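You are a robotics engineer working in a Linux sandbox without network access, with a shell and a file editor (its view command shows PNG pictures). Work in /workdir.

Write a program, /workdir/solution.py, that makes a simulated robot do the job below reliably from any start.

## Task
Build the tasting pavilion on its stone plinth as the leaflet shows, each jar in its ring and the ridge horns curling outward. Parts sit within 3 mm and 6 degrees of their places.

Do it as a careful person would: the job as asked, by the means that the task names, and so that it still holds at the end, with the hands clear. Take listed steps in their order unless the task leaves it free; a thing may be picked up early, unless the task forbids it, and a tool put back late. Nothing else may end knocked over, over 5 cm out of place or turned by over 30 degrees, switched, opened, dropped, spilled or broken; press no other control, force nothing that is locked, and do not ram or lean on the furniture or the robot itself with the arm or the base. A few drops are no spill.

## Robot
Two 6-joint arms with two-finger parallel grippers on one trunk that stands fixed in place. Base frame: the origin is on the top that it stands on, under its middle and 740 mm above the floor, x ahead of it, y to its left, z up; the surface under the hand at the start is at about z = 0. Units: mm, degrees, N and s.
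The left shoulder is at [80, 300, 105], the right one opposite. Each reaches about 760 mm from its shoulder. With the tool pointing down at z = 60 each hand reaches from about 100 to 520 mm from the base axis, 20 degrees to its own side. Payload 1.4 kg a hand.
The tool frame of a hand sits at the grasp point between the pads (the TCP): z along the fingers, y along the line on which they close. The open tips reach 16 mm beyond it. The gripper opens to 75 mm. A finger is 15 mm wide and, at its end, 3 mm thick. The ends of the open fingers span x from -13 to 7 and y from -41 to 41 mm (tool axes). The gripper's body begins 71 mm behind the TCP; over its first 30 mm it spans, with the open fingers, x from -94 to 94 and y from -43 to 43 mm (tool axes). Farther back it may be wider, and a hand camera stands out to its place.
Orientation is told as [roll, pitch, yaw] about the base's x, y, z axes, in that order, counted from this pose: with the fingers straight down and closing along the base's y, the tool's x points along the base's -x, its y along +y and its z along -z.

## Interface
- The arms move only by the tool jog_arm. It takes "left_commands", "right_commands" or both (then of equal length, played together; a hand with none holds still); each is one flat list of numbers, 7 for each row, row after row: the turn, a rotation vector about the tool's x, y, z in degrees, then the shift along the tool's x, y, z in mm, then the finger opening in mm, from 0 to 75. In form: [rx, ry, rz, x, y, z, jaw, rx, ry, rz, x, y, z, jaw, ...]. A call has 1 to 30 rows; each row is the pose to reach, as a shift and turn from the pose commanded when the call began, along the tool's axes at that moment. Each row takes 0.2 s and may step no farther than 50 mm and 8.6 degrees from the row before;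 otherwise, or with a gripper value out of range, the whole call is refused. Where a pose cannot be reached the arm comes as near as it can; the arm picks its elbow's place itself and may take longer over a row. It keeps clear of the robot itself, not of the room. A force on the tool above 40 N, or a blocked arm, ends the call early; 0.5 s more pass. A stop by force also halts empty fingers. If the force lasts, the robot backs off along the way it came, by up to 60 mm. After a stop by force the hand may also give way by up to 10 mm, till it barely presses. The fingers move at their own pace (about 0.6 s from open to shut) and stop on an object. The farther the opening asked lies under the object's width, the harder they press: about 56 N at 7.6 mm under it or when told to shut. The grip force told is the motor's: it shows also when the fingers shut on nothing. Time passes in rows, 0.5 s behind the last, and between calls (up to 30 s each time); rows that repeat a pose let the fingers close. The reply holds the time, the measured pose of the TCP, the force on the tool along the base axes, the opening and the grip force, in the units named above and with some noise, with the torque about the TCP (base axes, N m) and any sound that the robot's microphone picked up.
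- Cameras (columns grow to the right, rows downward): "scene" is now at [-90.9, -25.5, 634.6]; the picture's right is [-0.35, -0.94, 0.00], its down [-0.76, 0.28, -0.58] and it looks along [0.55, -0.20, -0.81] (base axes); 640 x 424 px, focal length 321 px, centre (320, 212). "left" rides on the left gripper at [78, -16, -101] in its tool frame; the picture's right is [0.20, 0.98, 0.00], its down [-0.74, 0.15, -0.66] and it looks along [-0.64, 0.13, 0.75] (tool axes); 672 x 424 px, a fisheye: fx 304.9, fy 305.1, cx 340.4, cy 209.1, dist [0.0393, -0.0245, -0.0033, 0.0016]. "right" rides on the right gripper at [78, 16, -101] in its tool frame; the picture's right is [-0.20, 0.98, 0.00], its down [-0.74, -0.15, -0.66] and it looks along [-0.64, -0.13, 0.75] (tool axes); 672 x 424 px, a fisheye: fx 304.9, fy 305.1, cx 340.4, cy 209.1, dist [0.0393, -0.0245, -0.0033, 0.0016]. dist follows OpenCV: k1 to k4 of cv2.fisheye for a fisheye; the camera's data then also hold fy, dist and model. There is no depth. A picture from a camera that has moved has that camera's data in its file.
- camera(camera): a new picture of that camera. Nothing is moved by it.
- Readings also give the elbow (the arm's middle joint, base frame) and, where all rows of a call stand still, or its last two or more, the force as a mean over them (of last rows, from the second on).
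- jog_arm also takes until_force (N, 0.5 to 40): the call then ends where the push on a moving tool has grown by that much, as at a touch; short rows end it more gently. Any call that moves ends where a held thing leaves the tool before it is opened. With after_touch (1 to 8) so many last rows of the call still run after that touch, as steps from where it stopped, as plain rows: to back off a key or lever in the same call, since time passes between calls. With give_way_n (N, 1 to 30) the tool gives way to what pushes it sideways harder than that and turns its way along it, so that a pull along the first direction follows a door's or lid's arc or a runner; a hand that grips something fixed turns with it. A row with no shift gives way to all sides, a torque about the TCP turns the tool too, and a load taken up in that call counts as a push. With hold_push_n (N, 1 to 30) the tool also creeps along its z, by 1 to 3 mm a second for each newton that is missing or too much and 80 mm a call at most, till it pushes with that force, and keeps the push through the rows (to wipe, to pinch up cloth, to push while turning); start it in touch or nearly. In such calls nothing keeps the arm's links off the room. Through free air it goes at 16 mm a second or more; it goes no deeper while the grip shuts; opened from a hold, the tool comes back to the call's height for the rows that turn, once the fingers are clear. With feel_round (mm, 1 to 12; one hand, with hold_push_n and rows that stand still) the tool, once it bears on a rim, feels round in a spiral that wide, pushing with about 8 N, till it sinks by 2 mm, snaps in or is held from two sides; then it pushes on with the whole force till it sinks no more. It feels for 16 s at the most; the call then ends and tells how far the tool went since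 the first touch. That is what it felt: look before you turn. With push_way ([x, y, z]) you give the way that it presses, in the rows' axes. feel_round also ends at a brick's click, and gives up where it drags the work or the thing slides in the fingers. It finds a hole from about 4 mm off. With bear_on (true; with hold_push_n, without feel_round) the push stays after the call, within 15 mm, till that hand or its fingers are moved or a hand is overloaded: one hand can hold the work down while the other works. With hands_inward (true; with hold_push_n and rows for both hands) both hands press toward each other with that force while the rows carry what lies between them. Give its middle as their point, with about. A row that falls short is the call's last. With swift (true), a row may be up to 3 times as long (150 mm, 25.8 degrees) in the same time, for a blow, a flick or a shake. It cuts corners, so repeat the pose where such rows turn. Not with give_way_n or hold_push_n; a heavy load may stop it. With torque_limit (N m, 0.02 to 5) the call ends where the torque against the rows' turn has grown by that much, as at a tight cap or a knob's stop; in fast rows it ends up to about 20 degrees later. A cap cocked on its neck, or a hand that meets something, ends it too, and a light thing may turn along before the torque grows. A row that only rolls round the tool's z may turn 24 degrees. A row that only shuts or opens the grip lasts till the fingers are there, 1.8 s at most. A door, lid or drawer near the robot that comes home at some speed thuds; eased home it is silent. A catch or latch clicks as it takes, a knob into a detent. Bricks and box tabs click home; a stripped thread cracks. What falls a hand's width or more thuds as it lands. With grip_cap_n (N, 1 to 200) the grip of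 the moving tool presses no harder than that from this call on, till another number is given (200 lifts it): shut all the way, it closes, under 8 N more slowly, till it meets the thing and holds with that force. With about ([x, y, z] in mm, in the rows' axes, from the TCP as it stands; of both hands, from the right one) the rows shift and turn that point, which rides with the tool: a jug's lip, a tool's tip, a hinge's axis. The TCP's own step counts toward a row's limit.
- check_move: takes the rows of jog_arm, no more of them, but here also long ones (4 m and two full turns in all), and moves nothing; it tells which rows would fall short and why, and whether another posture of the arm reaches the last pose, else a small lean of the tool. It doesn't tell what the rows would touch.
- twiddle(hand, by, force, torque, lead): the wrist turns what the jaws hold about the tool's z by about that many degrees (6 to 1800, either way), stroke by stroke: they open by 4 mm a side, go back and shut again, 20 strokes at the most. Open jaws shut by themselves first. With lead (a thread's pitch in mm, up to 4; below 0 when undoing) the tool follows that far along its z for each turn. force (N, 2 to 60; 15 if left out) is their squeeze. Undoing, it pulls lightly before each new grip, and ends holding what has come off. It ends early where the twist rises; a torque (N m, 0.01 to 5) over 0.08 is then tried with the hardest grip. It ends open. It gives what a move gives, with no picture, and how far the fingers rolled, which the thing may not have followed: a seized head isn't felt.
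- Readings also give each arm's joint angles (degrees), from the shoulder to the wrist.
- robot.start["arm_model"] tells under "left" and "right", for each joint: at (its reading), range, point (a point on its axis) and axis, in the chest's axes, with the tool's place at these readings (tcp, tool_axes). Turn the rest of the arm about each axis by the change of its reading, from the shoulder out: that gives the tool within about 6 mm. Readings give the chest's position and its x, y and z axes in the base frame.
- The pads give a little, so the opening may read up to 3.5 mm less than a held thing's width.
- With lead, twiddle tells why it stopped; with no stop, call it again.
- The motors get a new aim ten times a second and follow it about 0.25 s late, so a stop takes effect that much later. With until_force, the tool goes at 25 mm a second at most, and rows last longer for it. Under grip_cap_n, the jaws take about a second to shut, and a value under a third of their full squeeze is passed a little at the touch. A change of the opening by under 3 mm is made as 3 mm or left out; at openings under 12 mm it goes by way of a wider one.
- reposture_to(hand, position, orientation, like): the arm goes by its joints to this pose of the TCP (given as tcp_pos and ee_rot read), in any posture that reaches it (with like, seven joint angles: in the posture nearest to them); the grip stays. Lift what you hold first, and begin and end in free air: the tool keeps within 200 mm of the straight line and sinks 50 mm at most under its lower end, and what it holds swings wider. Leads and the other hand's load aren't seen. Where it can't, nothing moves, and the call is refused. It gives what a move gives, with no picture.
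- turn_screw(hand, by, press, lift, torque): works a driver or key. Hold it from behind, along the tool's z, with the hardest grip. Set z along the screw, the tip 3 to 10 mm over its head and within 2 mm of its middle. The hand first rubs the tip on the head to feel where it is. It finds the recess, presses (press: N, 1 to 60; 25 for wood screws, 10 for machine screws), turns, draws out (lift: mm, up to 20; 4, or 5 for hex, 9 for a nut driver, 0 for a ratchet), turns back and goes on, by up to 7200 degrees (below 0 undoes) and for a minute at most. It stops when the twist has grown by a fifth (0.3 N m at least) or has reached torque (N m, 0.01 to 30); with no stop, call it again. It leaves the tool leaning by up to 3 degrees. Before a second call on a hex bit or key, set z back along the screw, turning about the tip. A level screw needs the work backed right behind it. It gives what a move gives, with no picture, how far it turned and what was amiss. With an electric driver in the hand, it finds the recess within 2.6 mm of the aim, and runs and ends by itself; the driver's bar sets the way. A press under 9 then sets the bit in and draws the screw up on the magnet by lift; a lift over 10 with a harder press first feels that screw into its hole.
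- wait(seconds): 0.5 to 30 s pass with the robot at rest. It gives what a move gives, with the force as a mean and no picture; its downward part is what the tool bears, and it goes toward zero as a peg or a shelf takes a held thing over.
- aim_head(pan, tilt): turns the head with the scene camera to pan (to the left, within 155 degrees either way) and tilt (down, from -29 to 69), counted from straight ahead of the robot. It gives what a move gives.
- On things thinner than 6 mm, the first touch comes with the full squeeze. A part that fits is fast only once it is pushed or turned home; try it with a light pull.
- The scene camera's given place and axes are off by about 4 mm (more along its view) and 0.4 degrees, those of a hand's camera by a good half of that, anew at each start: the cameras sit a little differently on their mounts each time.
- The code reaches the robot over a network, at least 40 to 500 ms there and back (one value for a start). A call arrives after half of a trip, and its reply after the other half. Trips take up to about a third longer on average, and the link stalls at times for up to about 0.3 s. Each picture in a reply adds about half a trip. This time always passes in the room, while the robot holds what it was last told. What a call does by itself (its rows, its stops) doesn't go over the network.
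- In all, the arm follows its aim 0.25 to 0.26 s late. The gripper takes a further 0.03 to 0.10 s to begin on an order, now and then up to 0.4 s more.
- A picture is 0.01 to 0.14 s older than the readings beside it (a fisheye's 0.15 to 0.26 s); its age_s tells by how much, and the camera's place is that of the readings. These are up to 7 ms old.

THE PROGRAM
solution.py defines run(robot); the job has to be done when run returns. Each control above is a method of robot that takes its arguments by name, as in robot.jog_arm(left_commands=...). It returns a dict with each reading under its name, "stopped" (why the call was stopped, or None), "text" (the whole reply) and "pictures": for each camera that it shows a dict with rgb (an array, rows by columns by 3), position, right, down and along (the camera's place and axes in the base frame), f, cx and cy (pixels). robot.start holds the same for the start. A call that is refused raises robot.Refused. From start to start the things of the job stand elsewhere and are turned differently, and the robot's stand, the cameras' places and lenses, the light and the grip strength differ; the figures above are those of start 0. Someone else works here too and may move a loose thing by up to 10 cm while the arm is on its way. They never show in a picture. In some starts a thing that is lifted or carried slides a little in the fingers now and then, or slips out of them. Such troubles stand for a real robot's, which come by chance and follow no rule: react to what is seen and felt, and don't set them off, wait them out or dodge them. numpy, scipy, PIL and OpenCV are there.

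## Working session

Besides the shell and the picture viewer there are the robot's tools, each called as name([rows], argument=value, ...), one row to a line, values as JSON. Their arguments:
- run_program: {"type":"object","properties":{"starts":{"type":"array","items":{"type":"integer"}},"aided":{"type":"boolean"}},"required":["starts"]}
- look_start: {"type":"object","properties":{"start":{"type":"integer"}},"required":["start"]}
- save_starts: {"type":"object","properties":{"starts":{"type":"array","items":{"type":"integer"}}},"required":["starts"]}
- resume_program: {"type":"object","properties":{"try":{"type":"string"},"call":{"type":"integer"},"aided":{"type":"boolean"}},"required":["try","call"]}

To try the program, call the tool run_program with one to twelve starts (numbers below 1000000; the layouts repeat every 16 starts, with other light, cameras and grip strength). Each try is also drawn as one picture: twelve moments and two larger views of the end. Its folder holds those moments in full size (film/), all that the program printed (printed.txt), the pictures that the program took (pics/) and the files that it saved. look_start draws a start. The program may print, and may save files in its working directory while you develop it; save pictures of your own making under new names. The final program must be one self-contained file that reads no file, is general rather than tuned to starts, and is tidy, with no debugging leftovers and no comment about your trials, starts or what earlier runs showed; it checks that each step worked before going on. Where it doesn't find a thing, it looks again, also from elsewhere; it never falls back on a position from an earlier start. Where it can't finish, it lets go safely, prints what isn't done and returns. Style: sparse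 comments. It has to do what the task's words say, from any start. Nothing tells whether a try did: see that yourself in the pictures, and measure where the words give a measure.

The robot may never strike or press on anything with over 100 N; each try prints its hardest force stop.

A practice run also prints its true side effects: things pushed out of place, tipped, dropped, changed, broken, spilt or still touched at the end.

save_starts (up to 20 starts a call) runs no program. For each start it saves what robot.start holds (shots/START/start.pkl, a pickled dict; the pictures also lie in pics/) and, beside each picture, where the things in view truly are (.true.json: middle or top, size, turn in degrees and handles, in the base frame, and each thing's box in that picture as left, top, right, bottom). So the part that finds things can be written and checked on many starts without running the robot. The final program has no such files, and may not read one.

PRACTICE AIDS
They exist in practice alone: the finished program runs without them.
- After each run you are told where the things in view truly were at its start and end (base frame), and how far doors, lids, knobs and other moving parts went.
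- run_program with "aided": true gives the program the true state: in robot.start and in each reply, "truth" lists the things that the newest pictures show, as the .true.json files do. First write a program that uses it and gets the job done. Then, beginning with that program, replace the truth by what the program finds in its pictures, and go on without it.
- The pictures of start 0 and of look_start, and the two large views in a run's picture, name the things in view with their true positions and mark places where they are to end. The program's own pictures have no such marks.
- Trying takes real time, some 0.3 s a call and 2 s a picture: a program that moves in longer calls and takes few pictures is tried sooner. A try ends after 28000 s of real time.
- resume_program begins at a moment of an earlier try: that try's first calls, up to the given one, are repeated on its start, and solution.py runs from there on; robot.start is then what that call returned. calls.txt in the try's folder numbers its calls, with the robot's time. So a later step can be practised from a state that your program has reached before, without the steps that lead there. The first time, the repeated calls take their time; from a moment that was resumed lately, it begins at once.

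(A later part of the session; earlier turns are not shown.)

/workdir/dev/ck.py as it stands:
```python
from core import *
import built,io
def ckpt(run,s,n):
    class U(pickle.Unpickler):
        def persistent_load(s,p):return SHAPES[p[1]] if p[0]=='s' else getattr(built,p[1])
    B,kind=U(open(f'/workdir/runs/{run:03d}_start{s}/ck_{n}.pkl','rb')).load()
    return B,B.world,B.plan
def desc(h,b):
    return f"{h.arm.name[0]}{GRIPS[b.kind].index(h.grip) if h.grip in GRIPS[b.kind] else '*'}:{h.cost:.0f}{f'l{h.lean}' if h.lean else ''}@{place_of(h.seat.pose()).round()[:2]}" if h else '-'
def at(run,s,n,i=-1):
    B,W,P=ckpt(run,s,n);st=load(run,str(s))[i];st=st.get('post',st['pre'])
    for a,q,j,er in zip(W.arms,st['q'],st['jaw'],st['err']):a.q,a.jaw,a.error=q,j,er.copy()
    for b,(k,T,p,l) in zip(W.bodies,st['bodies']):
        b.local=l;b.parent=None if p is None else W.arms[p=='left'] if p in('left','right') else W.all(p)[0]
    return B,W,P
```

```bash
cd /workdir && sed -n 1,330p src/h_build.py
```

```text
# ---------------------------------------------------------------- the job

STEPS = ('red jar', 'green jar', 'post', 'long beam', 'short beam', 'wide roof', 'steep roof', 'horn', 'sign')
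LAST = STEPS[-2:]
STRAIGHT = (np.inf, 3.7)


def misfit(kind, pose, wanted):
    """Distance and angle between two poses of a part, whichever way round it fits."""
    count = 360 if 'jar' in kind else FOLDS.get(kind, 2)
    middle = shift(*SHAPES[kind].middle)
    off = amount(inv(wanted @ turn(Z, np.arange(count) * 360 / count) @ middle) @ pose @ middle)
    best = off[norm(off[:, 3:], axis=1).argmin()]
    return np.array([norm(best[:3]), norm(best[3:])])


def sits(body, seat, within=(2.6, 5.5)):
    return (misfit(body.kind, body.pose(), seat.pose()) < within).all()


class Builder:
    def __init__(self, robot):
        self.world = World(robot)
        self.hands = Hands(self.world)
        self.plan = self.hands.plan
        self.goals = {kind: goals(self.world, kind) for kind in STEPS}
        self.placed, self.missing, self.searches = {}, {}, Counter()

    def survey(self):
        world, hands, pictures = self.world, self.hands, self.world.robot.start['pictures']
        views = [world.picture(world.head, pictures['scene'])]
        for arm in world.arms:
            world.fit_fingers(world.picture(arm, pictures[arm.name]))
            hands.sync(arm)
            hands.follow(arm, [arm.q, np.r_[arm.q[0], PARKS[arm.name][1:]]])
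        views.append(world.picture(world.head))
        for arm in world.arms:
            hands.follow(arm, [arm.q, PARKS[arm.name]])
        views.append(world.picture(world.head))
        for body in world.bodies:
            if body.local is None:
                world.find(body, views)
        world.map_table(views)

    def calibrate(self, arm, targets):
        """Looks at the targets from the postures whose errors are least known."""
        world = self.world
        for k, target in enumerate(targets):
            q, _ = self.plan.vantages(arm, target.centre(), (200, 340), (0, 62))
            q = q[abs(q[:, 4] - 90) < 50]
            gaps = self.plan.clearance(arm, q, 75., within=(70., 52., 32.)[min(k, 2)])
            margin = max(gaps.max(initial=0) - 2, 30)
            q = RANDOM.permutation(q[gaps > margin])[:40]
            if len(q):
                merit = [arm.doubt(angles, target) for angles in q] if k else -abs(q[:, 4:] - (90, 0)).sum(1)
                with suppress(Trouble):
                    self.hands.go(arm, q[np.argmax(merit)], min(margin, 50))
                    view = world.look(arm, [target])
                    if k < 3:
                        world.fit_fingers(view)
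        self.hands.retire()

    # ------------------------------------------------------------ finding things again

    def overlook(self, point, *without, arms=(), earlier=(), across=np.zeros(3)):
        """A view of a point by a free hand, if one can get there: unlike the earlier ones, or across a direction."""
        world, hands = self.world, self.hands
        for arm in arms or sorted(world.arms, key=lambda arm: abs(point[1] - 300 * arm.side) + RANDOM.normal(0, 100)):
            ranges = ((230, 420), (0, 65), 20) if point[2] < 30 else ((190, 420), (0, 100), 60, 4000)
            q, eyes = self.plan.vantages(arm, point, *ranges)
            free = self.plan.clearance(arm, q, arm.jaw, within=36.) > (np.inf if arm.held else 35)
            q, eyes, sights = q[free], eyes[free], point - place_of(eyes[free])
            worth = RANDOM.normal(0, .05, len(q)) - norm(sights, axis=1) / 300 - (unit(sights) @ across) ** 2
            for view in earlier:
                worth -= (unit(sights) @ unit(point - place_of(view.pose))).clip(0) ** 4
            for i in itertools.islice((i for i in np.argsort(-worth) if world.shows(eyes[i], point, *without)), 4):
                with suppress(Trouble):
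                    hands.go(arm, q[i], 25.)
                    return world.look(arm, without)

    def guesses(self, body, near):
        """Places at which to look for a thing, the likeliest first."""
        world = self.world
        for within in 170., 900.:
            self.hands.retire()
            if world.find(body, [world.look(world.head)], near, within, fallen=True):
                place, body.local = place_of(body.pose()), None
                yield place
            yield near
        yield from sorted(itertools.product((170, 360, 550), range(-660, 340, 190), [0]), key=lambda p: norm(p - near))

    def search(self, body, point, views):
        """Looks for a thing around a point from several sides, since it may lean on something."""
        world, fits = self.world, []
        for _ in range(3):
            view = self.overlook(point, earlier=views)
            if view:
                views.append(view)
                if world.find(body, [view], point, 200., fallen=True):
                    if body.shape.radius > 110:
                        return True
                    fits.append(body.pose())
                    body.local = None
        self.hands.retire()
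        views.append(world.look(world.head))
        if body.kind in STEPS and not world.hunt(body, views, point, fits) and len(fits) > 1:
            body.put(None, fits[-1], 3 * ON_TABLE)
        return body.known()

    def regain(self, body, near, seat=None):
        """Finds a thing that was moved or has fallen, unless it is in the seat after all."""
        world = self.world
        self.placed.pop(body, None)
        self.searches[body] += 1
        arm = min(world.arms, key=lambda arm: norm(place_of(arm.pose()) - near))
        if seat and seat.parent:
            body.put(seat.parent, seat.local, seat.play())
            body.depth = seat.depth
            for _ in range(2):
                view = self.overlook(body.centre(), body)
                if view and view.matches[body].used:
                    return
        body.parent = body.local = None
        view = world.look(arm)
        stood = seat and not seat.parent and seat.local[2, 2] > .99 and self.searches[body] % 3
        if (stood or body.kind not in STEPS) and world.find(body, [view], near, 130., fallen=True):
            return
        for place in self.guesses(body, near):
            if self.search(body, np.array([place[0], place[1], 10.]), [view]):
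                return
        raise Lost(f'the {body.kind} was not found')

    def take_stock(self):
        """Finds what has slipped from a hand or was missed at its place."""
        for arm in self.world.arms:
            body = arm.held
            if body and not self.holding(arm, body.grip):
                print(f'the {body.kind} has slipped from the fingers')
                seat = body.bound_for
                near = place_of(body.pose())
                self.missing[body] = near, seat if seat and norm(place_of(seat.pose()) - near) < 40 else None
                arm.held = body.grip = body.parent = body.local = None
        for body in list(self.missing):
            self.regain(body, *self.missing[body])
            del self.missing[body]
        if not any(arm.held for arm in self.world.arms):
            self.review()

    def review(self):
        """Looks over the table for things that have been moved, and returns those that it finds anew."""
        world, moved = self.world, []
        view = world.look(world.head)
        for body, match in view.matches.items():
            if body.parent is None and match.size > 20 and not match.used and body.local[2, 2] > .9:
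                was = body.local
                if world.find(body, [view], place_of(was), 130.):
                    moved.append(body)
                else:
                    body.put(None, was, 3 * ON_TABLE)
        return moved

    # ------------------------------------------------------------ one part

    def watch(self, body, hold):
        """Checks that the part lies where the hand is going."""
        matches = self.world.look(hold.arm, [body, body.root()]).matches
        match = matches[body]
        if match.size > 15 and not match.used:
            raise Missing(body if matches[body.root()].used else body.root())
        if (misfit(body.kind, body.pose(), hold.seat.pose()) > 8).any():
            raise Trouble(f'the {body.kind} has moved')
        hold.seat = body.seat()
        return match.used

    def grasp(self, body, hold):
        """Closes the hand on the part, and returns where the part was in the hand before that."""
        hands, arm, grip = self.hands, hold.arm, hold.grip
        hands.park(self.world.other(arm))
        hands.grip(arm, grip.opening)
        for short in 90., 0.:
            hands.reach(arm, hold.clear(), short)
            seen = self.watch(body, hold)
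        try:
            hands.glide(arm, hold.clear(.4), step=4.)
            if not (self.watch(body, hold) or seen):
                raise Missing(body)
            hands.glide(arm, hold.tool(), step=3.)
            for _ in range(3):
                if norm(place_of(hold.tool()) - place_of(arm.pose())) > (.8 if body.kind == 'horn' else 1.5):
                    hands.glide(arm, hold.clear(.3), hold.tool(), step=3.)
            if carry(body.pose(), body.shape.corners)[:, 2].max() < 10:
                hands.glide(arm, shift(z=-2.8) @ hold.tool(), step=2.)
            local = inv(arm.pose()) @ body.pose()
            hands.grip(arm, 0)
            if not self.holding(arm, grip):
                raise Trouble(f'the fingers missed the {body.kind}')
        except Trouble:
            hands.grip(arm, grip.opening)
            hands.glide(arm, hold.clear(), partly=True)
            raise
        return local

    def take(self, body, hold):
        arm, grip, local = hold.arm, hold.grip, self.grasp(body, hold)
        nominal = inv(hold.fold @ grip.squared)
        slide = amount(inv(PADS) @ local @ inv(nominal) @ PADS) * (1, 0, 1, 0, 1, 0)
        sd = (1.2, 1.2, 1.2, 5, 2.5, 3) if body.kind == 'horn' and grip.width > 10 else IN_HAND
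        body.put(arm, PADS @ motion(slide) @ inv(PADS) @ nominal, sd, PADS)
        arm.held, body.grip = body, Grip(inv(body.local), grip.width, grip.opening)
        body.bound_for = hold.seat
        self.placed.pop(body, None)
        self.lift(body, hold)
        self.world.look(arm, [body])
        body.grip.pose = inv(body.local)

    def lift(self, body, hold):
        """Draws the part out of the seat from where it is, till the readings show it clear."""
        arm, clear = hold.arm, hold.seat.depth + HOVER
        for extra in 0, 6, 12:
            height = self.offset(body, hold, 0)[1]
            if height > clear + 2:
                return
            way = hold.seat.way(hold.lean, np.linspace(height, clear + RUN_UP + extra, 4))
            self.hands.glide(arm, *way[1:] @ inv(way[0]) @ arm.pose(), step=4., partly=True)
        if self.offset(body, hold, 0)[1] < clear - 1:
            self.release(body, hold)
            raise Trouble(f'the {body.kind} does not come free')

    @staticmethod
    def holding(arm, grip):
        return max(grip.width - 5.5, 1.8) < arm.jaw < grip.width + 3.5

    def inspect(self, body, hold, source):
        """Looks at the part in the hand and at its seat, and tells whether the part looks as believed."""
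        base = hold.seat.parent and hold.seat.parent.root()
        matches = self.world.look(source, [body, hold.seat.parent, base]).matches
        if base and matches[base].size > 100 and not matches[base].used and base in self.review():
            raise Trouble(f'the {base.kind} has moved')
        slid = amount(inv(PADS) @ body.local @ body.grip.pose @ PADS)
        body.grip.pose = inv(body.local)
        if norm(slid[:3]) > 3 or norm(slid[3:]) > 4:
            self.plan.check(body, hold)
            if hold.cost == np.inf:
                raise Trouble(f'the {body.kind} slid in the fingers')
        return matches[body].used or matches[body].size < 20

    @staticmethod
    def offset(body, hold, height):
        """How far the part's foot is beside its way into the seat, and how high it is."""
        foot = body.shape.corners[body.shape.corners[:, 2] < 3]
        wanted, higher = hold.seat.way(hold.lean, [height, height + 1])
        off = carry(inv(wanted) @ body.pose(), foot) - carry(hold.fold, foot)
        up = unit(place_of(inv(wanted) @ higher))
        return norm(off - np.outer(off @ up, up), axis=1).max(), height + (off @ up).mean()

    def peer(self, body, hold):
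        """Lets the other hand's camera look across the line of sight of this one's."""
        world, arm = self.world, self.world.other(hold.arm)
        point = carry(body.pose(), body.shape.middle[None] * (1, 1, .5))[0]
        q, eyes = self.plan.vantages(arm, point, (170, 420), (0, 100), 90, 6000)
        sight, own = unit(point - place_of(eyes)), unit(point - place_of(hold.arm.eye()))
        merit = abs(sight @ own) + norm(point - place_of(eyes), axis=1) / 400 + abs(sight[:, 2] + .3) / 2
        load, tries = carry(body.pose(), body.shape.cloud), 0
        for i in np.argsort(merit + abs(q[:, 5]) / 900)[:400]:
            centres, radii = (np.concatenate(part) for part in zip(*arm.spheres(q[i])))
            if self.plan.clearance(arm, q[i], arm.jaw, within=26.)[0] < 25 or (cdist(load, centres) - radii).min() < 25:
                continue
            if world.shows(eyes[i], point, body):
                tries += 1
                with suppress(NoPath):
                    self.hands.go(arm, q[i])
                    try:
                        return self.inspect(body, hold, arm)
                    finally:
                        self.hands.park(arm)
                if tries > 2:
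                    return

    def wiggle(self, body, hold, height):
        """Presses the part lightly into its seat while circling and twisting it a little."""
        angles = np.arange(1, 17) * np.pi / 4
        twist = min(4., 115 / norm(body.shape.corners[body.shape.corners[:, 2] < 3], axis=1).max())
        part = hold.seat.way(hold.lean, height)
        sway = shift(1.5 * np.cos(angles), 1.5 * np.sin(angles)) @ turn(Z, twist * np.sin(angles / 2))
        self.hands.glide(hold.arm, *part @ sway @ inv(part) @ hold.tool(height), hold.tool(height), step=6.)

    def lower(self, body, hold):
        """Lets the part down by stages, with a wiggle where it sticks."""
        hands, arm, seat = self.hands, hold.arm, hold.seat
        top, wiggles = seat.depth + HOVER, 0
        for aim in np.linspace(top, -.8, int(np.ceil(top / 8)) + 1)[1:]:
            hands.glide(arm, hold.tool(aim), step=2.5)
            side, height = self.offset(body, hold, aim)
            while seat.parent and height > aim + 3.2:
                wiggles += 1
                if wiggles > 2 or side > 6:
                    raise Jammed(f'the {body.kind} did not go in')
                self.wiggle(body, hold, height - 3)
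                side, height = self.offset(body, hold, aim)
        for _ in range(2):
            if self.offset(body, hold, 0)[1] > .4:
                hands.glide(arm, hold.tool(-1.5), step=2.5)
        if seat.parent:
            arm.strain()
            self.world.look(arm, [body, seat.parent])
            if self.offset(body, hold, 0)[1] > max(2.5, .3 * seat.depth):
                raise Jammed(f'the {body.kind} did not go home')

    def give(self, body, hold):
        world, hands, arm, seat = self.world, self.hands, hold.arm, hold.seat
        top = seat.depth + HOVER
        body.bound_for = seat
        hands.park(world.other(arm))
        for short in 60., 0.:
            hands.reach(arm, hold.tool(top + RUN_UP), short)
            seen = self.inspect(body, hold, arm)
        if seat.parent and not seen:
            body.loosen(3.)
            raise Trouble(f'the {body.kind} does not lie in the fingers as it did')
        try:
            if seat.parent:
                hands.glide(arm, hold.tool(top + 3), step=3.)
                self.inspect(body, hold, world.head)
                self.inspect(body, hold, arm)
                self.peer(body, hold)
            for _ in range(6):
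                if self.offset(body, hold, top)[0] < (.5 if seat.parent else 2):
                    break
                hands.glide(arm, hold.tool(top + RUN_UP), hold.tool(top), step=3.)
            self.lower(body, hold)
```

```bash
cd /workdir && sed -n 330,560p src/h_build.py; cat dev/ed.py; cat dev/h3.py; cat dev/st.sh; cat rs.sh
```

```text
            self.lower(body, hold)
        except Trouble:
            if self.holding(arm, body.grip):
                self.lift(body, hold)
            arm.unsettle()
            raise
        self.release(body, hold)
        for _ in range(3):
            if isinstance(seat, Slot) and body not in self.missing and not sits(body, seat, STRAIGHT):
                print(f'the {body.kind} leans; setting it straight')
                hands.grip(arm, hold.grip.opening + 16)
                hands.glide(arm, hold.clear(.3), shift(z=2) @ hold.last(), step=3.)
                self.release(body, hold)

    def stroke(self, body, hold):
        """Sets a part in a slot upright with each open finger in turn. Returns the shift that clears both."""
        back = hold.seat.back(hold.last(), hold.grip.opening, body.shape)
        for goal, way in (hold.last(), 1), (shift(*back) @ hold.last(), -1):
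            for _ in range(3):
                self.hands.glide(hold.arm, goal, step=2., partly=True)
                if way * (goal - hold.arm.pose())[0, 3] < .8:
                    break
        return shift(*back / 2)

    def release(self, body, hold):
        hands, arm, seat = self.hands, hold.arm, hold.seat
        arm.held = body.grip = None
        body.put(seat.parent, seat.rest.local @ hold.fold, seat.play())
        body.depth = seat.depth
        self.missing[body] = place_of(body.pose()), body.seat()
        hands.grip(arm, hold.grip.opening)
        if isinstance(seat, Tipple):
            hands.glide(arm, hold.last(), step=2., partly=True)
        aside = self.stroke(body, hold) if isinstance(seat, Slot) else SAME
        hands.glide(arm, aside @ hold.clear(.3), hold.clear(), step=4., partly=True)
        arm.unsettle()
        for source in arm, self.world.head:
            match = self.world.look(source, [body, seat.parent]).matches[body]
            if match.used and match.size > 12:
                del self.missing[body]
                return

    def choose(self, bodies, seats, regrip):
        """The one of these parts that is easiest to bring to one of the seats, with its route.

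        Where there is no route, a part is put somewhere else to be taken anew.
        """
        plan, options = self.plan, []
        bodies = [body for body in bodies if body.grip] or bodies
        for body in bodies:
            with suppress(Trouble):
                if not (body.grip and regrip):
                    holds = plan.route(body, seats)
                    astray = body.parent is not (self.world.rack if body.kind in RACKED else None)
                    cost = sum(hold.cost + LEG for hold in holds if hold) - 99 * astray
                    options.append((cost, len(options), body, holds))
        if options:
            return min(options)[2:]
        body = bodies[RANDOM.integers(len(bodies))]
        if plan.wary > -8 and not body.grip:
            plan.wary -= 4
            raise Trouble(f'no way to bring the {body.kind}')
        return body, plan.route(body, plan.stops(body) + plan.dumps(body))

    def bring(self, bodies, seats, done):
        """Moves one of the parts toward the seats till it is `done`, starting afresh after each trouble."""
        troubles, failures = 0, self.plan.failures
        failures.clear()
        self.plan.wary = 0.
        for _ in range(40):
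            body = hold = None
            try:
                self.take_stock()
                for body in bodies:
                    if body.known() and not body.grip and done(body):
                        return body
                body, (take, give, *later) = self.choose(bodies, seats, regrip=troubles > 2)
                hold = take or give
                if take:
                    self.take(body, take)
                    failures[take.arm, take.grip] += .5
                    troubles = 0
                else:
                    self.give(body, give)
                    for hold in later[:1]:
                        failures[hold.arm, hold.grip] += .5
            except Lost:
                raise
            except Trouble as trouble:
                print(f'{trouble}; trying again')
                troubles += 1
                if isinstance(trouble, Missing):
                    self.missing[trouble.body] = place_of(trouble.body.pose()), trouble.body.seat()
                elif hold:
                    failures[hold.arm, hold.grip] += 1
                if troubles % 3 == 0:
                    self.missing.update({part: (place_of(part.pose()), None) for part in ([body] if body else bodies)
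                                         if part.known() and part.parent is None})
                if troubles % 7 == 0:
                    self.hands.retire()
                if isinstance(trouble, Jammed):
                    body.loosen(.2)
        raise Lost(f'the {bodies[0].kind} would not go into its place')

    def fill(self, kind):
        """Fills the places for a kind of part in their order; a horn goes to whichever place suits it."""
        while self.spare(kind):
            seats = [goal for goal in self.goals[kind] if goal not in self.placed.values()][:2 if kind == 'horn' else 1]
            body = self.bring(self.spare(kind), seats, lambda body: any(sits(body, seat) for seat in seats))
            self.placed[body] = next(seat for seat in seats if sits(body, seat))

    def spare(self, kind):
        return [body for body in self.world.all(kind) if body not in self.placed]

    # ------------------------------------------------------------ the whole

    def walled_in(self, body, kind):
        """Whether the body could not be taken once the parts of that kind are in their places."""
        parts = self.world.all(kind)
        saved = [(part.parent, part.local) for part in parts]
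        for part, goal in zip(parts, self.goals[kind]):
            part.parent, part.local = goal.parent, goal.local
        free = self.plan.easy_hold(body)
        for part, state in zip(parts, saved):
            part.parent, part.local = state
        return not free

    def make_room(self, kind):
        """Moves later parts aside while they can still be reached."""
        plinth = place_of(self.world.plinth.pose())
        for body in self.world.bodies:
            if body.kind in STEPS[STEPS.index(kind) + 1:] and body.parent is None and self.walled_in(body, kind):
                was = place_of(body.pose())
                if norm(was - plinth) < 300 and self.plan.easy_hold(body):
                    self.bring([body], self.plan.stops(body, 300.), lambda body: norm(place_of(body.pose()) - was) > 30)

    def prepare(self):
        world = self.world
        self.survey()
        for body in world.bodies:
            if not body.known() and body is not world.leaflet:
                self.regain(body, np.array([350., -150, 0]))
        right, left = world.arms
        self.calibrate(right, [world.plinth] * 4 + [world.rack, world.all('wide roof')[0], world.plinth])
        self.calibrate(left, [world.rack, world.plinth] * 3)

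    def turn_back(self, body):
        """Turns a part in its seat without lifting it."""
        seat, hold = self.placed[body], self.plan.easy_hold(body, 25.)
        if hold:
            twist = body.pose() @ turn(Z, -1.3 * amount(inv(seat.pose()) @ body.pose())[5]) @ inv(body.pose())
            self.grasp(body, hold)
            with suppress(Trouble):
                self.hands.glide(hold.arm, twist @ hold.arm.pose(), step=3., partly=True)
            hold.seat = seat
            self.release(body, hold)

    def true_horns(self):
        """A horn can turn in its socket as it is let go, which shows only in a view along the ridge."""
        world, horns = self.world, self.world.all('horn')
        for _ in range(3):
            for arm in world.arms:
                for body in horns:
                    self.overlook(body.centre(), *horns, arms=[arm], across=body.pose()[:3, 0])
                self.hands.retire()
            askew = [body for body in horns if not sits(body, self.placed[body], STRAIGHT)]
            if not askew:
                return
            for body in askew:
                print('a horn is askew; setting it straight')
                with suppress(Trouble):
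                    self.turn_back(body)
            self.hands.retire()

    def audit(self):
        """Looks at the pavilion from several sides, and returns the parts that are not seen in their places."""
        world, views = self.world, []
        for point in carry(world.plinth.pose(), np.array([(HALL, 0, 265), (-82, 0, 45), (HALL, 0, 265)])):
            views.append(self.overlook(point, *self.placed, across=np.array([point[2] > 100, 0, 0])))
            self.hands.retire()
        views.append(world.look(world.head))
        wrong = []
        for body, goal in self.placed.items():
            seen = [view.matches[body].used for view in views if view and body in view.matches
                    and view.matches[body].size > 20]
            gone = len(seen) > 1 and not any(seen)
            if gone and body.kind in LAST:
                self.missing[body] = body.centre(), goal
            if gone or body.kind in LAST and not sits(body, goal, (4, 5.5)):
                wrong.append(body)
        return wrong

    def build(self):
        for kind in STEPS:
            self.make_room(kind)
            self.fill(kind)
            if kind == 'horn':
                self.true_horns()
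        wrong = self.audit()
        loose = [body for body in wrong if body.kind in LAST]
        for body in loose:
            del self.placed[body]
        for kind in LAST:
            self.fill(kind)
        return self.audit() if loose else wrong

    def stand_back(self):
        """Sets down whatever is still held, and takes the hands clear."""
        self.missing.clear()
        for arm in self.world.arms:
            with suppress(Trouble):
                if arm.held:
                    self.bring([arm.held], self.plan.stops(arm.held), lambda body: True)
        self.hands.retire()


def run(robot):
    builder = Builder(robot)
    try:
        builder.prepare()
        wrong = builder.build()
        print('Not seen in place: ' + ', '.join(body.kind for body in wrong) if wrong else 'The pavilion is built.')
    except Trouble as trouble:
        left = [body.kind for body in builder.world.bodies if body.kind in STEPS and body not in builder.placed]
        print(f'Stopped: {trouble}. Not done: {", ".join(sorted(left, key=STEPS.index))}.')
    builder.stand_back()
import glob
def name(f):
    return glob.glob(f'/workdir/src/{f}*.py')[0] if len(f)==1 else '/workdir/'+f
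def sub(f,a,b,n=1):
    f=name(f);s=open(f).read();assert s.count(a)>=1,(f,a);open(f,'w').write(s.replace(a,b,n))
def cut(f,a,b,new):
    f=name(f);s=open(f).read();i=s.index(a);j=s.index(b,i) if b else len(s);open(f,'w').write(s[:i]+new+s[j:])
from ck import *
import glob,re
for s in sys.argv[2:]:
    run=int(sys.argv[1]);L=load(run,s);t=open(f'/workdir/runs/{run:03d}_start{s}/story.txt').read()
    t=t[t.index('== horn'):];print('#',s)
    for l in t.split('\n'):
        if l.startswith(('  trued',)) or 'again' in l or 'askew' in l:print(l)
        if not l.startswith('    look'):continue
        j=int(l.split()[1]);o=[]
        for n in 0,1:
            if [b for b in L[j]['post']['bodies'] if b[0]=='horn'][n][2]!='steep roof':continue
            W,v=restore(L[j],'post');b=W.all('horn')[n];R=W.all('steep roof')[0].pose()
            T=min((R@turn(Z,a)@shift(0,-24,RIDGE) for a in (0,180)),key=lambda T:norm(place_of(T)-place_of(b.pose())))
            S=spread(np.array([.8,.8,.6,.8,.8,4]),SAME)
            mt=Match(v,b.shape,T,S,v.blockers+W.shapes(b)).fit()
            if mt.size<12 or not v.fisheye:continue
            sd=np.sqrt(np.linalg.inv(np.linalg.inv(S)+mt.information)[5,5]);e=place_of(inv(T)@v.pose)-(0,0,22)
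            if sd<2.2:o.append('h%d %s %.0f %.2f%s %.1f±%.1f d%.0f %s est%s'%(n,L[j]['cam'][0],mt.size,mt.support,'g' if mt.good() else '-',mt.move[5],sd,norm(e),(unit(e)*10).round().astype(int),amount(inv(T)@b.pose())[[0,4,5]].round(1)))
        if o:print(j,' | '.join(o))
#!/bin/bash
# st.sh RUNDIR: compact story of steps with trouble
python - "$@" <<'P'
import re,sys
for r in sys.argv[1:]:
  t=open(f'/workdir/runs/{r}/story.txt').read();print('#',r)
  for blk in t.split('== ')[1:]:
    L=blk.split('\n');o=[];bad=False
    for l in L[1:]:
        if l.startswith('  route'):
            if ' - ' not in l or bad:o.append(re.sub(r'@\[.*?\]','',l[8:]).replace('- r','r').replace('- l','l').replace(':-0',':0'))
        elif l.startswith('  took'):o.append('T')
        elif l.startswith('  put'):o.append('P')
        elif l.startswith('DROP'):o.append('DROP');bad=True
        elif l.startswith('  hunt'):
            n=[float(x) for x in re.findall(r'-?\d+\.\d*',l)];o.append('hunt(%.0f,%.0f,%.0f|%.1f %.1f %.1f)'%tuple(n) if n else 'hunt-')
        elif l.endswith(('again','straight')) or 'slipped' in l and 'DROP' not in o[-1:]:o.append('<'+re.sub(r'the (long |short |wide |steep |red |green )?\w+ ','',l.split(';')[0],count=1)[:22]+'>');bad=True
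        elif 'NOTE' in l and 'thud' not in l:o.append(l.strip()[:90])
    if bad:print(' '.join(L[0].split()[:-2]),' '.join(o).replace('-0.0','0').replace('0.0','0')[:900])
P
#!/bin/bash
# rs.sh RUNDIR CALL
cd /workdir; ./mk.sh resume; python - <<P >> solution.py
import base64,zlib
print('CALL = $2\nCHECKPOINT = %r' % base64.b85encode(zlib.compress(open('runs/$1/ck_$2.pkl','rb').read())).decode())
P
ls -la solution.py
```

```bash
cd /workdir && cat src/e_world.py
```

```text
# ---------------------------------------------------------------- what is where

class World:
    def __init__(self, robot):
        self.robot, self.filter = robot, Filter()
        self.arms = [Arm(name, self.filter) for name in ('right', 'left')]
        self.head = Head(self.filter)
        kinds = ['plinth', 'rack', 'leaflet', 'wide roof', 'steep roof', 'red jar', 'green jar', 'sign']
        kinds += ['long beam', 'short beam', 'horn'] * 2 + ['post'] * 4
        self.bodies = [Body(kind, self.filter) for kind in kinds]
        self.plinth, self.rack, self.leaflet = self.bodies[:3]
        for kind, (seats, _) in RACKED.items():
            for body, seat in zip(self.all(kind), seats):
                body.put(self.rack, seat, IN_SEAT)
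        self.table = np.ones(GRID.shape[:2], bool)
        self.read(robot.start)
        for arm in self.arms:
            arm.anchor()

    def all(self, kind):
        return [body for body in self.bodies if body.kind == kind]

    def other(self, arm):
        return self.arms[arm is self.arms[0]]

    def read(self, reply):
        for arm in self.arms:
            T = shift(*reply[arm.name + '_tcp_pos'])
            T[:3, :3] = Rotation.from_euler('xyz', reply[arm.name + '_ee_rot'], degrees=True).as_matrix()
            arm.moved(arm.angles(T @ DOWN)[0])
            arm.jaw = reply[arm.name + '_grip_width']

    def shapes(self, *without):
        return [(body.shape, body.pose()) for body in self.bodies if body.known() and body not in without]

    def wall(self):
        """Nothing is known of the room behind the farthest thing, so the arms stay short of it."""
        return max([600.] + [carry(T, shape.corners)[:, 0].max() + (0 if shape is self.leaflet.shape else 80)
                             for shape, T in self.shapes(*(arm.held for arm in self.arms))])

    def on_table(self, points):
        cells = ((points[..., :2] - GRID[0, 0]) / CELL).astype(int).clip(0, np.array(GRID.shape[:2]) - 1)
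        return self.table[cells[..., 0], cells[..., 1]]

    def map_table(self, views):
        """The table is what looks like it all around the robot, and whatever that encloses."""
        bare = cv2.erode(np.uint8(Evidence(views, self.shapes()).plane('table', 0) > .3), np.ones((5, 5)))
        _, labels, stats, _ = cv2.connectedComponentsWithStats(bare)
        cells = np.argwhere(labels == 1 + stats[1:, cv2.CC_STAT_AREA].argmax())
        self.table = cv2.fillConvexPoly(bare * 0, cv2.convexHull(cells[:, ::-1].astype(np.int32)), 1) > 0

    def gap(self, points, within, without=()):
        """Distance of each point from the nearest thing."""
        out = np.array(np.broadcast_to(within, len(points)), float)
        for shape, T in self.shapes(*without):
            near = np.flatnonzero(abs(points - carry(T, shape.middle[None])).max(1) < shape.radius + out)
            if len(near):
                out[near] = shape.distance(carry(inv(T), points[near]), out[near])
        return out

    def shows(self, eye, point, *without):
        """Whether no thing stands between an eye and a point."""
        return not any(shape.hides(place_of(inv(T) @ eye), carry(inv(T), point[None]), 14)
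                       for shape, T in self.shapes(*without))

    def picture(self, source, picture=None):
        picture = picture or self.robot.camera(camera=source.name)['pictures'][source.name]
        T = shift(*picture['position'])
        T[:3, :3] = Rotation.from_matrix(np.transpose([picture[k] for k in ('right', 'down', 'along')])).as_matrix()
        if source is not self.head:
            source.moved(source.angles(T @ inv(MOUNTS[source.name]))[0])
        else:
            if norm(amount(inv(source.given) @ T)[3:]) > 2:
                self.filter.forget(source.slot, np.diag(source.DOUBT ** 2), .9)
            source.given = T
        return View(picture, source, self.arms)

    def belief(self, view, T, jacobian, shape):
        """How a shape's pose in the view hangs on the filter's errors, and its covariance."""
        A = adjoint(inv(T)) @ (jacobian - view.source.jacobian(view.source.eye))
        noise = spread(np.repeat([.12, .05 + 6 / shape.radius], 3), shift(*shape.middle))
        return A, A @ self.filter.P @ A.T + noise

    def match(self, view, body, extra=0.):
        A, S = self.belief(view, body.pose(), body.jacobian(), body.shape)
        return Match(view, body.shape, body.pose(), S + extra, view.blockers + self.shapes(body)).fit(), A

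    def learn(self, view, match, A):
        self.filter.update(A, match.S, match.move, match.information)
        view.locate()

    def measure(self, view, body, keen=True):
        """Fits the body, and tries it as nudged where it isn't as believed or where a second eye sees it held."""
        across = view.fisheye and isinstance(body.parent, Arm) and body.parent is not view.source
        if across:
            body.loosen(.03, across)
        match, A = self.match(view, body)
        doubtful = not match.good() or match.surprise() > 4 or 'beam' in body.kind and match.support < .62
        if keen and match.size > 12 and (across or doubtful):
            again, _ = self.match(view, body, body.nudge(across))
            if again.good() and again.merit() > match.merit() + (.02 if across else .05) and again.surprise() < 4:
                body.loosen(1., across)
                match = again
        if match.good() and match.surprise() < 6 and (match.support > .49 or body.parent is not view.source):
            if body.parent is view.source:
                body.looks += 1
                match.discount(1 / body.looks ** 2)
            self.learn(view, match, A)
            match.used = True
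        if across:
            body.looks = 3
        return match

    def look(self, source, first=(), picture=None):
        view = self.picture(source, picture)
        known = [body for body in self.bodies if body.known() and body is not self.leaflet]
        known.sort(key=lambda body: (body not in first, body is not self.plinth, -body.shape.radius))
        view.matches = {}
        for body in known:
            if body in first or not view.fisheye or norm(place_of(body.pose()) - place_of(view.pose)) < 520:
                built = body.parent and body.root() is self.plinth
                firm = built and (body not in first or any(other.parent is body for other in known))
                view.matches[body] = self.measure(view, body, not firm)
        return view

    def fit_fingers(self, view):
        arm = view.source
        for side, shape in FINGERS.items():
            T = arm.pose() @ shift(y=side * arm.jaw / 2)
            A, S = self.belief(view, T, arm.jacobian(), shape)
            match = Match(view, shape, T, S, [(PALM, arm.pose() @ shift(z=4))]).fit()
            if match.support > .55 and match.surprise() < 5:
                self.learn(view, match, A)

    def settle(self, shape, T, views):
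        """Fits a loose shape to several views at once. Returns how well they bear it out, and the pose."""
        shapes, about = self.shapes(), shift(*shape.middle)
        slack, S = spread(np.repeat([.7, .6], 3), about), spread(np.repeat([2.5, 8], 3), about)
        for view in views * 2:
            match = Match(view, shape, T, S + slack, view.blockers + shapes).fit()
            if match.good():
                gain = S @ np.linalg.inv(match.S)
                T = T @ motion(gain @ match.move)
                S = S - gain @ (match.S - np.linalg.inv(np.linalg.inv(match.S) + match.information)) @ gain.T
        matches = [Match(view, shape, T, slack, view.blockers + shapes).fit() for view in views]
        points = carry(T, np.vstack([shape.middle, shape.cloud]))
        gaps = np.minimum(self.gap(points, 9.), points[:, 2])
        if sum(match.good() for match in matches) < 2 or gaps[0] < 0 or not -12 < gaps.min() < 8:
            return 0, T
        merit = sum(np.sqrt(match.size) * (match.merit() - .6) for match in matches if match.size > 8)
        return merit - max(abs(gaps.min()) - 3, 0) / 3, T

    def hunt(self, body, views, near, hints=()):
        """Looks for a fallen part however it lies, and tries the likeliest pose turned over in every way."""
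        body.parent = body.local = None
        shape, heart = body.shape, shift(*body.shape.heart)
        found = [self.settle(shape, T, views) for T in [*strewn(views, body.kind, self.shapes(), near), *hints]]
        T = max(found, key=lambda pair: pair[0])[1] @ heart
        turns = [turn(axis, 180) for axis in (X, Y, Z)] + [turn(np.argmax(shape.high - shape.low), 90)]
        level = [shift(*place_of(T)) @ turn(Z, np.arange(0, 360, 3)) @ (rest * (1, 1, 1, 0) + SAME * (0, 0, 0, 1))
                 for rest, _ in rests(body.kind) + [(SAME, 0)]]
        others = [T @ over for over in turns]
        others += [poses[np.einsum('ijk,jk->i', poses[:, :3, :3], T[:3, :3]).argmax()] for poses in level]
        found += [self.settle(shape, other @ inv(heart), views) for other in others]
        merit, T = max(found, key=lambda pair: pair[0])
        if 'beam' in body.kind and T[2, 2] < 0:
            T = T @ shift(z=12) @ turn(Y, 180)
        if merit > 2:
            body.put(None, T, np.repeat([1.5, 60 / shape.radius], 3), shift(*place_of(T @ heart)))
        return body.known()

    def find(self, body, views, near=None, within=160., fallen=False):
        """Looks for a thing that lies on the table, and takes the best fit if it is a good one."""
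        body.parent = body.local = None
        evidence = Evidence(views, self.shapes())
        reach = np.min([norm(GRID - (60, y), axis=2) for y in (-300, 300)], 0)
        allowed = (reach < 820) & (reach > 70) & (GRID[..., 0] > 20) & (norm(GRID, axis=2) > 70)
        if near is not None:
            allowed &= norm(GRID - near[:2], axis=2) < within
        pieces = [(body.shape, SAME)] + [(b.shape, b.local) for b in self.bodies if b.parent is body]
        found = []
        for rest, period in rests(body.kind)[:None if fallen else 1]:
            marks = leaflet_pattern() if body is self.leaflet else pattern([(s, rest @ T) for s, T in pieces])
            found += [(score, T @ rest) for score, T in evidence.candidates(marks, period, allowed)]
        if body is self.leaflet:
            if found[0][0] > .45:
                body.put(None, found[0][1], ON_TABLE)
            return body.known()
        best, vague = (0, None), ON_TABLE * [4, 4, 1, 1, 1, max(4, 250 / body.shape.radius)]
        for score, T in found:
            gaps = self.gap(carry(T, np.vstack([body.shape.middle, body.shape.cloud])), 5., [body])
            if score > max(.2, .6 * max(s for s, _ in found)) and gaps[0] > 0 and gaps.min() > -4:
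                body.put(None, T, vague)
                matches = [self.match(view, body)[0] for view in views]
                fits = [2 * match.support + match.colour for match in matches if match.good() and len(match.skin) > 12]
                merit = score + max(fits, default=-9)
                if merit > best[0]:
                    best = merit, T
                body.local = None
        if best[1] is None:
            return False
        body.put(None, best[1], vague)
        for view in views:
            self.measure(view, body)
        return True
```

```bash
cd /workdir/dev && python h3.py 27 57 91 2>&1 | cut -c1-220 | head -70; grep -n "horn" ../src/b_parts.py; grep -n "class Seat" -A75 ../src/f_plan.py ../src/b_parts.py | cut -d- -f3- | head -100
```

```text
# 57
202 h1 r 44 0.68g -6.0±1.4 d176 [-9 -2  4] est[ 0.3  0.  -2.3]
221 h1 l 45 0.75g -4.6±1.1 d207 [-7  4  6] est[ 0.2 -0.2 -3.6]
222 h1 l 50 0.74g -5.1±1.0 d162 [-8  4  5] est[ 0.2 -0.2 -4.1]
224 h1 l 51 0.75g -5.0±1.0 d154 [-8  5  4] est[ 0.2 -0.3 -4.4]
225 h1 r 44 0.67- -4.1±0.6 d136 [-4 -9  2] est[ 0.3  0.  -4. ]
226 h1 l 50 0.76g -5.4±1.0 d151 [-8  5  3] est[ 0.3  0.  -4.1]
227 h0 l 40 0.75g -0.5±1.6 d185 [ 8 -2  5] est[-0.   0.  -0.6] | h1 l 45 0.74g -4.2±1.2 d202 [-8  5  4] est[ 0.3  0.  -4.2]
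229 h0 r 35 0.76- -0.4±1.2 d230 [6 7 1] est[-0.4  0.1 -0.3] | h1 r 40 0.67- -3.0±1.3 d196 [-8 -6  2] est[ 0.2  0.1 -4.1]
230 h0 l 34 0.74g -3.3±0.9 d211 [ -1 -10   0] est[-0.3 -0.1 -0.7] | h1 l 16 0.78g -3.0±1.2 d259 [ 1 10  0] est[ 0.2  0.1 -4. ]
231 h0 l 32 0.74- -1.4±0.9 d198 [ -1 -10   0] est[-0.3  0.1 -0.8]
a horn is askew; setting it straight
233 h0 r 44 0.70g 1.5±1.5 d194 [9 3 3] est[-0.3  0.1 -0.6] | h1 r 39 0.74g -1.1±1.8 d185 [-9 -1  3] est[ 0.2  0.  -3.8]
234 h0 r 48 0.70g 0.6±1.2 d163 [9 3 3] est[-0.3  0.1 -0.4] | h1 r 40 0.62g 0.4±1.6 d155 [-10   0   3] est[ 0.2 -0.1 -3.7]
235 h0 r 45 0.74g 0.1±1.4 d196 [9 4 3] est[-0.4  0.2 -0.4] | h1 r 39 0.74g 4.8±1.7 d184 [-9 -1  3] est[ 0.3 -0.4  3.8]
236 h0 r 44 0.71g -1.3±1.3 d194 [9 4 1] est[-0.4  0.3 -0.5] | h1 r 39 0.78g 5.5±1.4 d178 [-10  -2   1] est[ 0.3 -0.1  4.9]
237 h0 l 28 0.76g -5.5±0.9 d199 [-2 -9 -4] est[-0.3  0.3 -0.5]
238 h0 l 33 0.73- 0.2±0.9 d197 [  1 -10   0] est[-0.3  0.2 -0.5] | h1 l 14 0.79- 2.1±1.1 d245 [ 0 10  0] est[ 0.3 -0.1  4.9]
a horn is askew; setting it straight
240 h0 r 44 0.74g -1.4±1.3 d202 [9 4 3] est[-0.3  0.2 -0.6] | h1 r 42 0.67g 0.5±1.6 d186 [-9 -2  3] est[0.2 0.2 3.9]
241 h0 r 48 0.73g -0.5±1.1 d168 [9 4 2] est[-0.3  0.1 -0.6] | h1 r 44 0.67g -0.8±1.2 d155 [-10  -1   3] est[-0.1  0.8  3.4]
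242 h0 r 44 0.71g 2.3±1.4 d195 [9 3 3] est[-0.3  0.2 -0.5] | h1 r 42 0.74g 0.5±1.5 d184 [-9 -1  3] est[-0.1 -0.4  0.4]
243 h0 r 43 0.76g -0.7±1.1 d204 [7 6 2] est[-0.3  0.1 -0.5] | h1 r 44 0.75g -4.1±1.1 d177 [-9 -5  3] est[-0.  -0.3 -2.2]
244 h0 l 29 0.76- 1.3±0.9 d204 [  1 -10  -1] est[-0.2  0.1 -0.3] | h1 l 13 0.74- 2.6±1.2 d251 [-1 10 -1] est[-0.  -0.  -1.2]
245 h0 l 29 0.74g 0.6±1.0 d212 [  2 -10  -1] est[-0.3  0.1 -0.3] | h1 l 18 0.74g -0.8±1.3 d259 [-1 10 -1] est[ 0.2 -0.2 -1.7]
  trued [ 0.22  0.33 -0.01  0.25 -0.16 -1.73] [-0.27  0.   -0.03  0.34  0.09 -0.27]
251 h0 l 29 0.79g -1.3±1.2 d235 [ 8 -5 -4] est[-0.3  0.1 -0.3] | h1 l 21 0.76g -3.8±1.6 d263 [-7  6 -3] est[ 0.3 -0.1 -2. ]
256 h0 l 17 0.79g 0.4±1.4 d246 [ 7 -5 -5] est[-0.3  0.1 -0.3] | h1 l 17 0.78g -6.0±1.7 d273 [-6  6 -5] est[ 0.3 -0.2 -2.5]
258 h0 l 26 0.78g 0.0±1.1 d232 [  1 -10  -1] est[-0.3  0.1 -0.2]
260 h0 l 32 0.77- -1.2±0.9 d192 [ 1 -9 -3] est[-0.3  0.1 -0.3]
  trued [ 0.25  0.44  0.01  0.25 -0.23 -2.31] [-0.29 -0.14 -0.03  0.36  0.1  -0.3 ]
# 91
206 h1 r 42 0.76g 0.3±1.5 d155 [-9 -1  4] est[0.3 0.  0.4]
233 h1 r 53 0.76g 1.8±0.6 d122 [-6  7  3] est[ 0.1 -0.1  1.3]
234 h1 r 44 0.75g 2.6±1.0 d139 [-9  3  1] est[ 0.2 -0.3  1.6]
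236 h1 r 43 0.77g 2.1±1.0 d140 [-10   3   1] est[ 0.3 -0.4  1.8]
238 h1 r 41 0.77g 2.5±1.0 d140 [-9  3 -2] est[ 0.3 -0.6  2.1]
239 h0 r 41 0.72g -0.5±1.3 d135 [10  0  2] est[ 0.2  0.2 -0.4] | h1 r 22 0.75g 1.1±1.8 d142 [-9  3  2] est[ 0.4 -0.6  2.1]
241 h0 l 29 0.71g -0.2±1.0 d201 [-2 -8 -5] est[ 0.4  0.1 -0.6]
242 h0 l 26 0.74g -0.2±1.9 d200 [  0 -10   0] est[ 0.2  0.2 -0.7]
  trued [ 0.36 -0.03  0.12  0.23 -0.65  2.16] [ 0.16  0.28  0.01  0.25  0.18 -0.66]
248 h0 l 30 0.78g 0.5±1.2 d234 [ 7 -6 -5] est[0.  0.1 0. ] | h1 l 18 0.74g 1.3±1.5 d264 [-6  7 -4] est[ 0.4 -0.7  2.1]
249 h1 l 13 0.78g 2.2±1.6 d273 [-5  6 -6] est[ 0.3 -0.7  2.1]
the sign does not lie in the fingers as it did; trying again
250 h1 l 13 0.79g 2.1±1.6 d273 [-5  6 -6] est[ 0.3 -0.7  2.1]
255 h0 l 24 0.78g 0.8±1.2 d255 [ 5 -6 -6] est[-0.   0.1  0.3]
257 h0 l 32 0.72- -1.2±0.9 d201 [ -1 -10   0] est[-0.  -0.   0.2] | h1 l 17 0.75- -1.2±1.1 d249 [ 1 10  0] est[ 0.3 -0.6  1.9]
259 h0 r 40 0.75g 2.9±1.4 d188 [ 8 -2  6] est[-0.  -0.1  0.4] | h1 r 44 0.74g 1.3±1.1 d201 [-7  4  5] est[ 0.4 -0.6  1.9]
  trued [ 0.36 -0.07  0.09  0.15 -0.66  1.88] [-0.01  0.08  0.    0.29 -0.12  0.43]
9:RACKED = {'post': (POST_SEATS, 20), 'horn': (HORN_SEATS, 11), 'sign': ([SIGN_SEAT], 8)}
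57:    'horn': [Loft('gold', plate([(-4, 0), (4, 0), (4, 11), (6.1, 11), (6.1, 20), (-.8, 27.6), (-9.8, 32.8), (-16.3, 32),
92:def horn_grip(side, tilt, depth=1., swap=1):
93:    """Across the horn: one pad flat on its sloping back, the other's lowest corner under its curl."""
115:    'horn': [pinch((0, -3, above(13, tilt)), heading, tilt, 8, 6, abs(tilt - 15) / 20)
117:    + [horn_grip(side, tilt) for side in (1, -1) for tilt in (25, 35, 42, 48, 54, 62)]
118:    + [horn_grip(side, tilt, 1.2 - 13 * np.cos(np.radians(tilt))) for side in (1, -1) for tilt in (55, 62, 68, 76, 90)]
119:    + [horn_grip(side, tilt, 1.2 - 17 * np.cos(np.radians(tilt)), -1) for side in (1, -1) for tilt in (50, 70, 90)],
132:    'horn': [(ACROSS, 8, (-11, 5), (15, 29)), (ACROSS, 8, (-5, 5), (1, 15)), (SAME, 8, (-11, 11), (-2, 6)),
138:FOLDS = {'red jar': 24, 'green jar': 24, 'post': 4, 'horn': 1}
142:LYING = {'horn': [FLAT, turn(X, 180) @ FLAT, SAME, turn(X, 69), turn(X, -90)], 'sign': [SAME, turn(X, 90), FLAT],
../src/b_parts.py:164:class Seat:
    """A place for a part, left by lifting it by `depth`. It may lean toward the robot on the way."""

    def __init__(self, parent, local, depth, leans=(0,), cost=0.):
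        self.parent, self.local, self.depth, self.leans = parent, local, depth, leans
        self.rest, self.cost = self, cost

    def pose(self):
        return self.parent.pose() @ self.local if self.parent else self.local

    def play(self):
        return IN_SEAT if self.parent else ON_TABLE

    def way(self, lean, heights):
        """Poses of the part at these heights above where it is let go."""
        heights, T = np.asarray(heights, float), self.pose()
        axes = (self.parent.pose() if self.parent else SAME) * (1, 1, 1, 0) + shift(*place_of(T)) * (0, 0, 0, 1)
        return axes @ shift(z=heights) @ turn(Y, -lean * np.clip(heights / self.depth, 0, 1)) @ inv(axes) @ T

    def last(self, lean, tool, opening):
        """Where the open hand is before it draws back; `tool` is its pose on the part."""
        return self.pose() @ tool


class Slot(Seat):
    """The eave leaves no room for an upright hand: the part goes in leaning, then the fingers set it upright."""

    def play(self):
        return np.array([.6, .6, .3, .3, 4, .4])

    def way(self, lean, heights):
        return self.pose() @ shift(.9, 0, 5) @ turn(Y, -lean) @ shift(z=heights)

    def last(self, lean, tool, opening):
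        tips = carry(tool, np.array([[-6, 0, 14], [6, 0, 14]]))[:, 2].min()
        lean = lean + 11
        across = opening / 2 * np.cos(np.radians(lean)) - 2.5
        return self.pose() @ shift(across, 0, tips + 5) @ turn(Y, -lean) @ shift(z=-tips) @ tool

    def back(self, last, opening, shape):
        """The shift from the last pose that brings the far finger up to the part's top."""
        tool = inv(self.pose()) @ last
        side = np.sign(tool[0, 1])
        gap = FINGERS[side].distance(carry(inv(tool @ shift(y=side * opening / 2)), shape.edge), 12.).min()
        return -self.pose()[:3, 0] * max(gap / abs(tool[0, 1]) - .5, 0)


class Tipple(Seat):
    """A part that is held by its top and bottom is let go on an edge, leaning so far that it lies down."""

    def __init__(self, rest, local, hinge):
        super().__init__(None, local, 12, (45,), 4.)
        self.rest, self.hinge = rest, hinge

    def play(self):
        return ON_TABLE * (6, 6, 1, 1, 1, 20)

    def way(self, lean, heights):
        return self.hinge @ shift(z=np.add(heights, 1.5)) @ turn(Y, -lean) @ inv(self.hinge) @ self.local

    def last(self, lean, tool, opening):
        return self.hinge @ shift(22) @ inv(self.hinge) @ self.way(lean, 0.) @ tool
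```

```bash
cd /workdir && grep -n "^IN_SEAT\|^ON_TABLE\|^IN_HAND\|^HOVER\|^RUN_UP" src/*.py; cat dev/full.py; sed -n 1,120p dev/rec.py
```

```text
src/b_parts.py:159:ON_TABLE = np.array([1, 1, .05, .03, .03, 1])
src/b_parts.py:160:IN_SEAT = np.array([.6, .6, .2, .6, .6, 2.5])
src/b_parts.py:161:IN_HAND = np.array([.7, .35, .7, .25, 1.2, .25])
src/f_plan.py:4:HOVER, RUN_UP = 4., 9.


_run = run
def run(robot):
    tap = Tap(robot)
    try:
        _run(tap)
        print('DONE', tap.n, tap.clock, round(time.time() - T0), [l for l in STORY if l.startswith(('Stopped', 'Not seen', 'The pav'))])
    except Exception:
        open('trace.txt', 'w').write(traceback.format_exc()); print('FAILED', traceback.format_exc().split('\n')[-2])
    dump()


# ---- dev only
import pickle, time, traceback, io, os
np.set_printoptions(precision=2, suppress=True, linewidth=190)
LOG = []
_print, STORY = print, []
def print(*a):
    line = ' '.join(map(str, a)); STORY.append(line)
    with open('story.txt', 'a') as f: f.write(line + '\n')
    if line.startswith(('DONE', 'FAILED')): _print(line)
class Tap:
    def __init__(s, robot):
        s.r, s.start, s.Refused, s.n, s.truth, s.clock = robot, robot.start, robot.Refused, 0, robot.start.get('truth'), 0
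    def __getattr__(s, name):
        def call(**kw):
            r = getattr(s.r, name)(**kw)
            s.n += 1
            s.clock = r.get('clock', s.clock)
            if name == 'camera': s.truth = r.get('truth')
            extra = [l for l in r['text'].split('\n') if not l.startswith(('left_', 'right_', 'chest', 'head', 'clock'))]
            if name == 'jog_arm' and (r.get('stopped') or any(w in r['text'] for w in ('sound', 'thud', 'short', 'heard'))): print('   NOTE', s.n, name, r['stopped'], extra)
            return r
        return call
def state(W):
    return dict(q=[a.q for a in W.arms], jaw=[a.jaw for a in W.arms], err=[a.error.copy() for a in W.arms], head=(W.head.given, W.head.error.copy()),
                bodies=[(b.kind, b.pose() if b.known() else None, getattr(b.parent, 'kind', getattr(b.parent, 'name', None)), b.local) for b in W.bodies])
_read = World.read
def read(W, reply):
    W.reply = reply; _read(W, reply)
World.read = read
_picture = World.picture
def picture(W, source, picture=None):
    picture = picture or W.robot.camera(camera=source.name)['pictures'][source.name]
    v = _picture(W, source, picture)
    p = dict(picture); p['jpg'] = cv2.imencode('.jpg', p.pop('rgb'), [cv2.IMWRITE_JPEG_QUALITY, 92, cv2.IMWRITE_JPEG_SAMPLING_FACTOR, cv2.IMWRITE_JPEG_SAMPLING_FACTOR_444])[1]
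    LOG.append(dict(n=W.robot.n, cam=source.name, pic=p, truth=W.robot.truth, pre=state(W)))
    return v
World.picture = picture
_look = World.look
def look(W, source, first=(), picture=None):
    v = _look(W, source, first, picture)
    LOG[-1]['post'] = state(W)
    print(f'    look {len(LOG)-1} n{W.robot.n} {source.name}', ' '.join(f"{b.kind[:4]}{'' if m.used else '!'}({m.size:.0f},{m.support:.2f},{m.colour:.2f},{m.surprise():.1f})" for b, m in v.matches.items() if b in first or (m.size > 20 and not m.used)))
    return v
World.look = look
def trace(cls, name, before=None, after=None):
    f = getattr(cls, name)
    def g(s, *a, **k):
        if before: before(s, *a, **k)
        r = f(s, *a, **k)
        if after: after(s, r, *a, **k)
        return r
    setattr(cls, name, g)
def desc(h, b):
    return f"{h.arm.name[0]}{GRIPS[b.kind].index(h.grip) if h.grip in GRIPS[b.kind] else '*'}:{h.cost:.0f}{f'l{h.lean}' if h.lean else ''}@{place_of(h.seat.pose()).round()[:2]}" if h else '-'
def checkpoint(B, bodies, *a):
    W = B.world; r = W.robot; reply = W.reply; kind = bodies[0].kind
    print(f'== {kind} n{r.n} t{r.clock:.0f} real{time.time() - T0:.0f}')
    W.robot = B.hands.robot = None; W.reply = None
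    shapes = {id(v): ('s', k) for k, v in SHAPES.items()}
    shapes.update({id(v): ('c', k) for k, v in globals().items() if isinstance(v, type) and v.__module__ == __name__})
    class P(pickle.Pickler):
        def persistent_id(s, o): return shapes.get(id(o))
    try:
        with open(f'ck_{r.n}.pkl', 'wb') as f: P(f).dump((B, kind))
    except Exception as e: print('no checkpoint', e)
    W.robot = B.hands.robot = r; W.reply = reply
def unpickle(data):
    class U(pickle.Unpickler):
        def persistent_load(s, p): return SHAPES[p[1]] if p[0] == 's' else globals()[p[1]]
    return U(io.BytesIO(data)).load()
T0 = time.time()
trace(Builder, 'bring', checkpoint)
trace(World, 'hunt', None, lambda s, r, body, views, *a, **k: print('  hunt', body.kind, len(views), r and (place_of(body.pose()), body.pose()[2, :3])))
trace(Builder, 'choose', None, lambda s, r, *a, **k: print('  route', ' '.join(desc(h, r[0]) for h in r[1])))
trace(Builder, 'take', None, lambda s, r, body, hold: print('  took', body.kind, hold.arm.jaw, 'in hand', amount(inv(PADS) @ body.local @ hold.fold @ hold.grip.pose @ PADS)))
trace(Builder, 'release', lambda s, body, hold: print('  release', np.array(s.offset(body, hold, 0)), s.world.reply[hold.arm.name + '_ft_force']),
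      lambda s, r, body, hold: print('  put', body.kind, amount(inv(hold.seat.pose() @ hold.fold) @ body.pose())))
trace(World, 'find', None, lambda s, r, body, *a, **k: print('  find', body.kind, r and amount(body.pose())) if len(a) > 1 or not r else 0)
for name in 'true_horns', 'audit': trace(Builder, name, None, lambda s, r: print('  trued', *[amount(inv(g.pose()) @ b.pose()) for b, g in s.placed.items() if b.kind == 'horn']))
_offset = Builder.offset
def offset(body, hold, height):
    r = _offset(body, hold, height); print(f'      off h{height:.1f}: side {r[0]:.2f} up {r[1]:.2f}'); return r
Builder.offset = staticmethod(offset)
def dump():
    pickle.dump(LOG, open('log.pkl', 'wb'))
```

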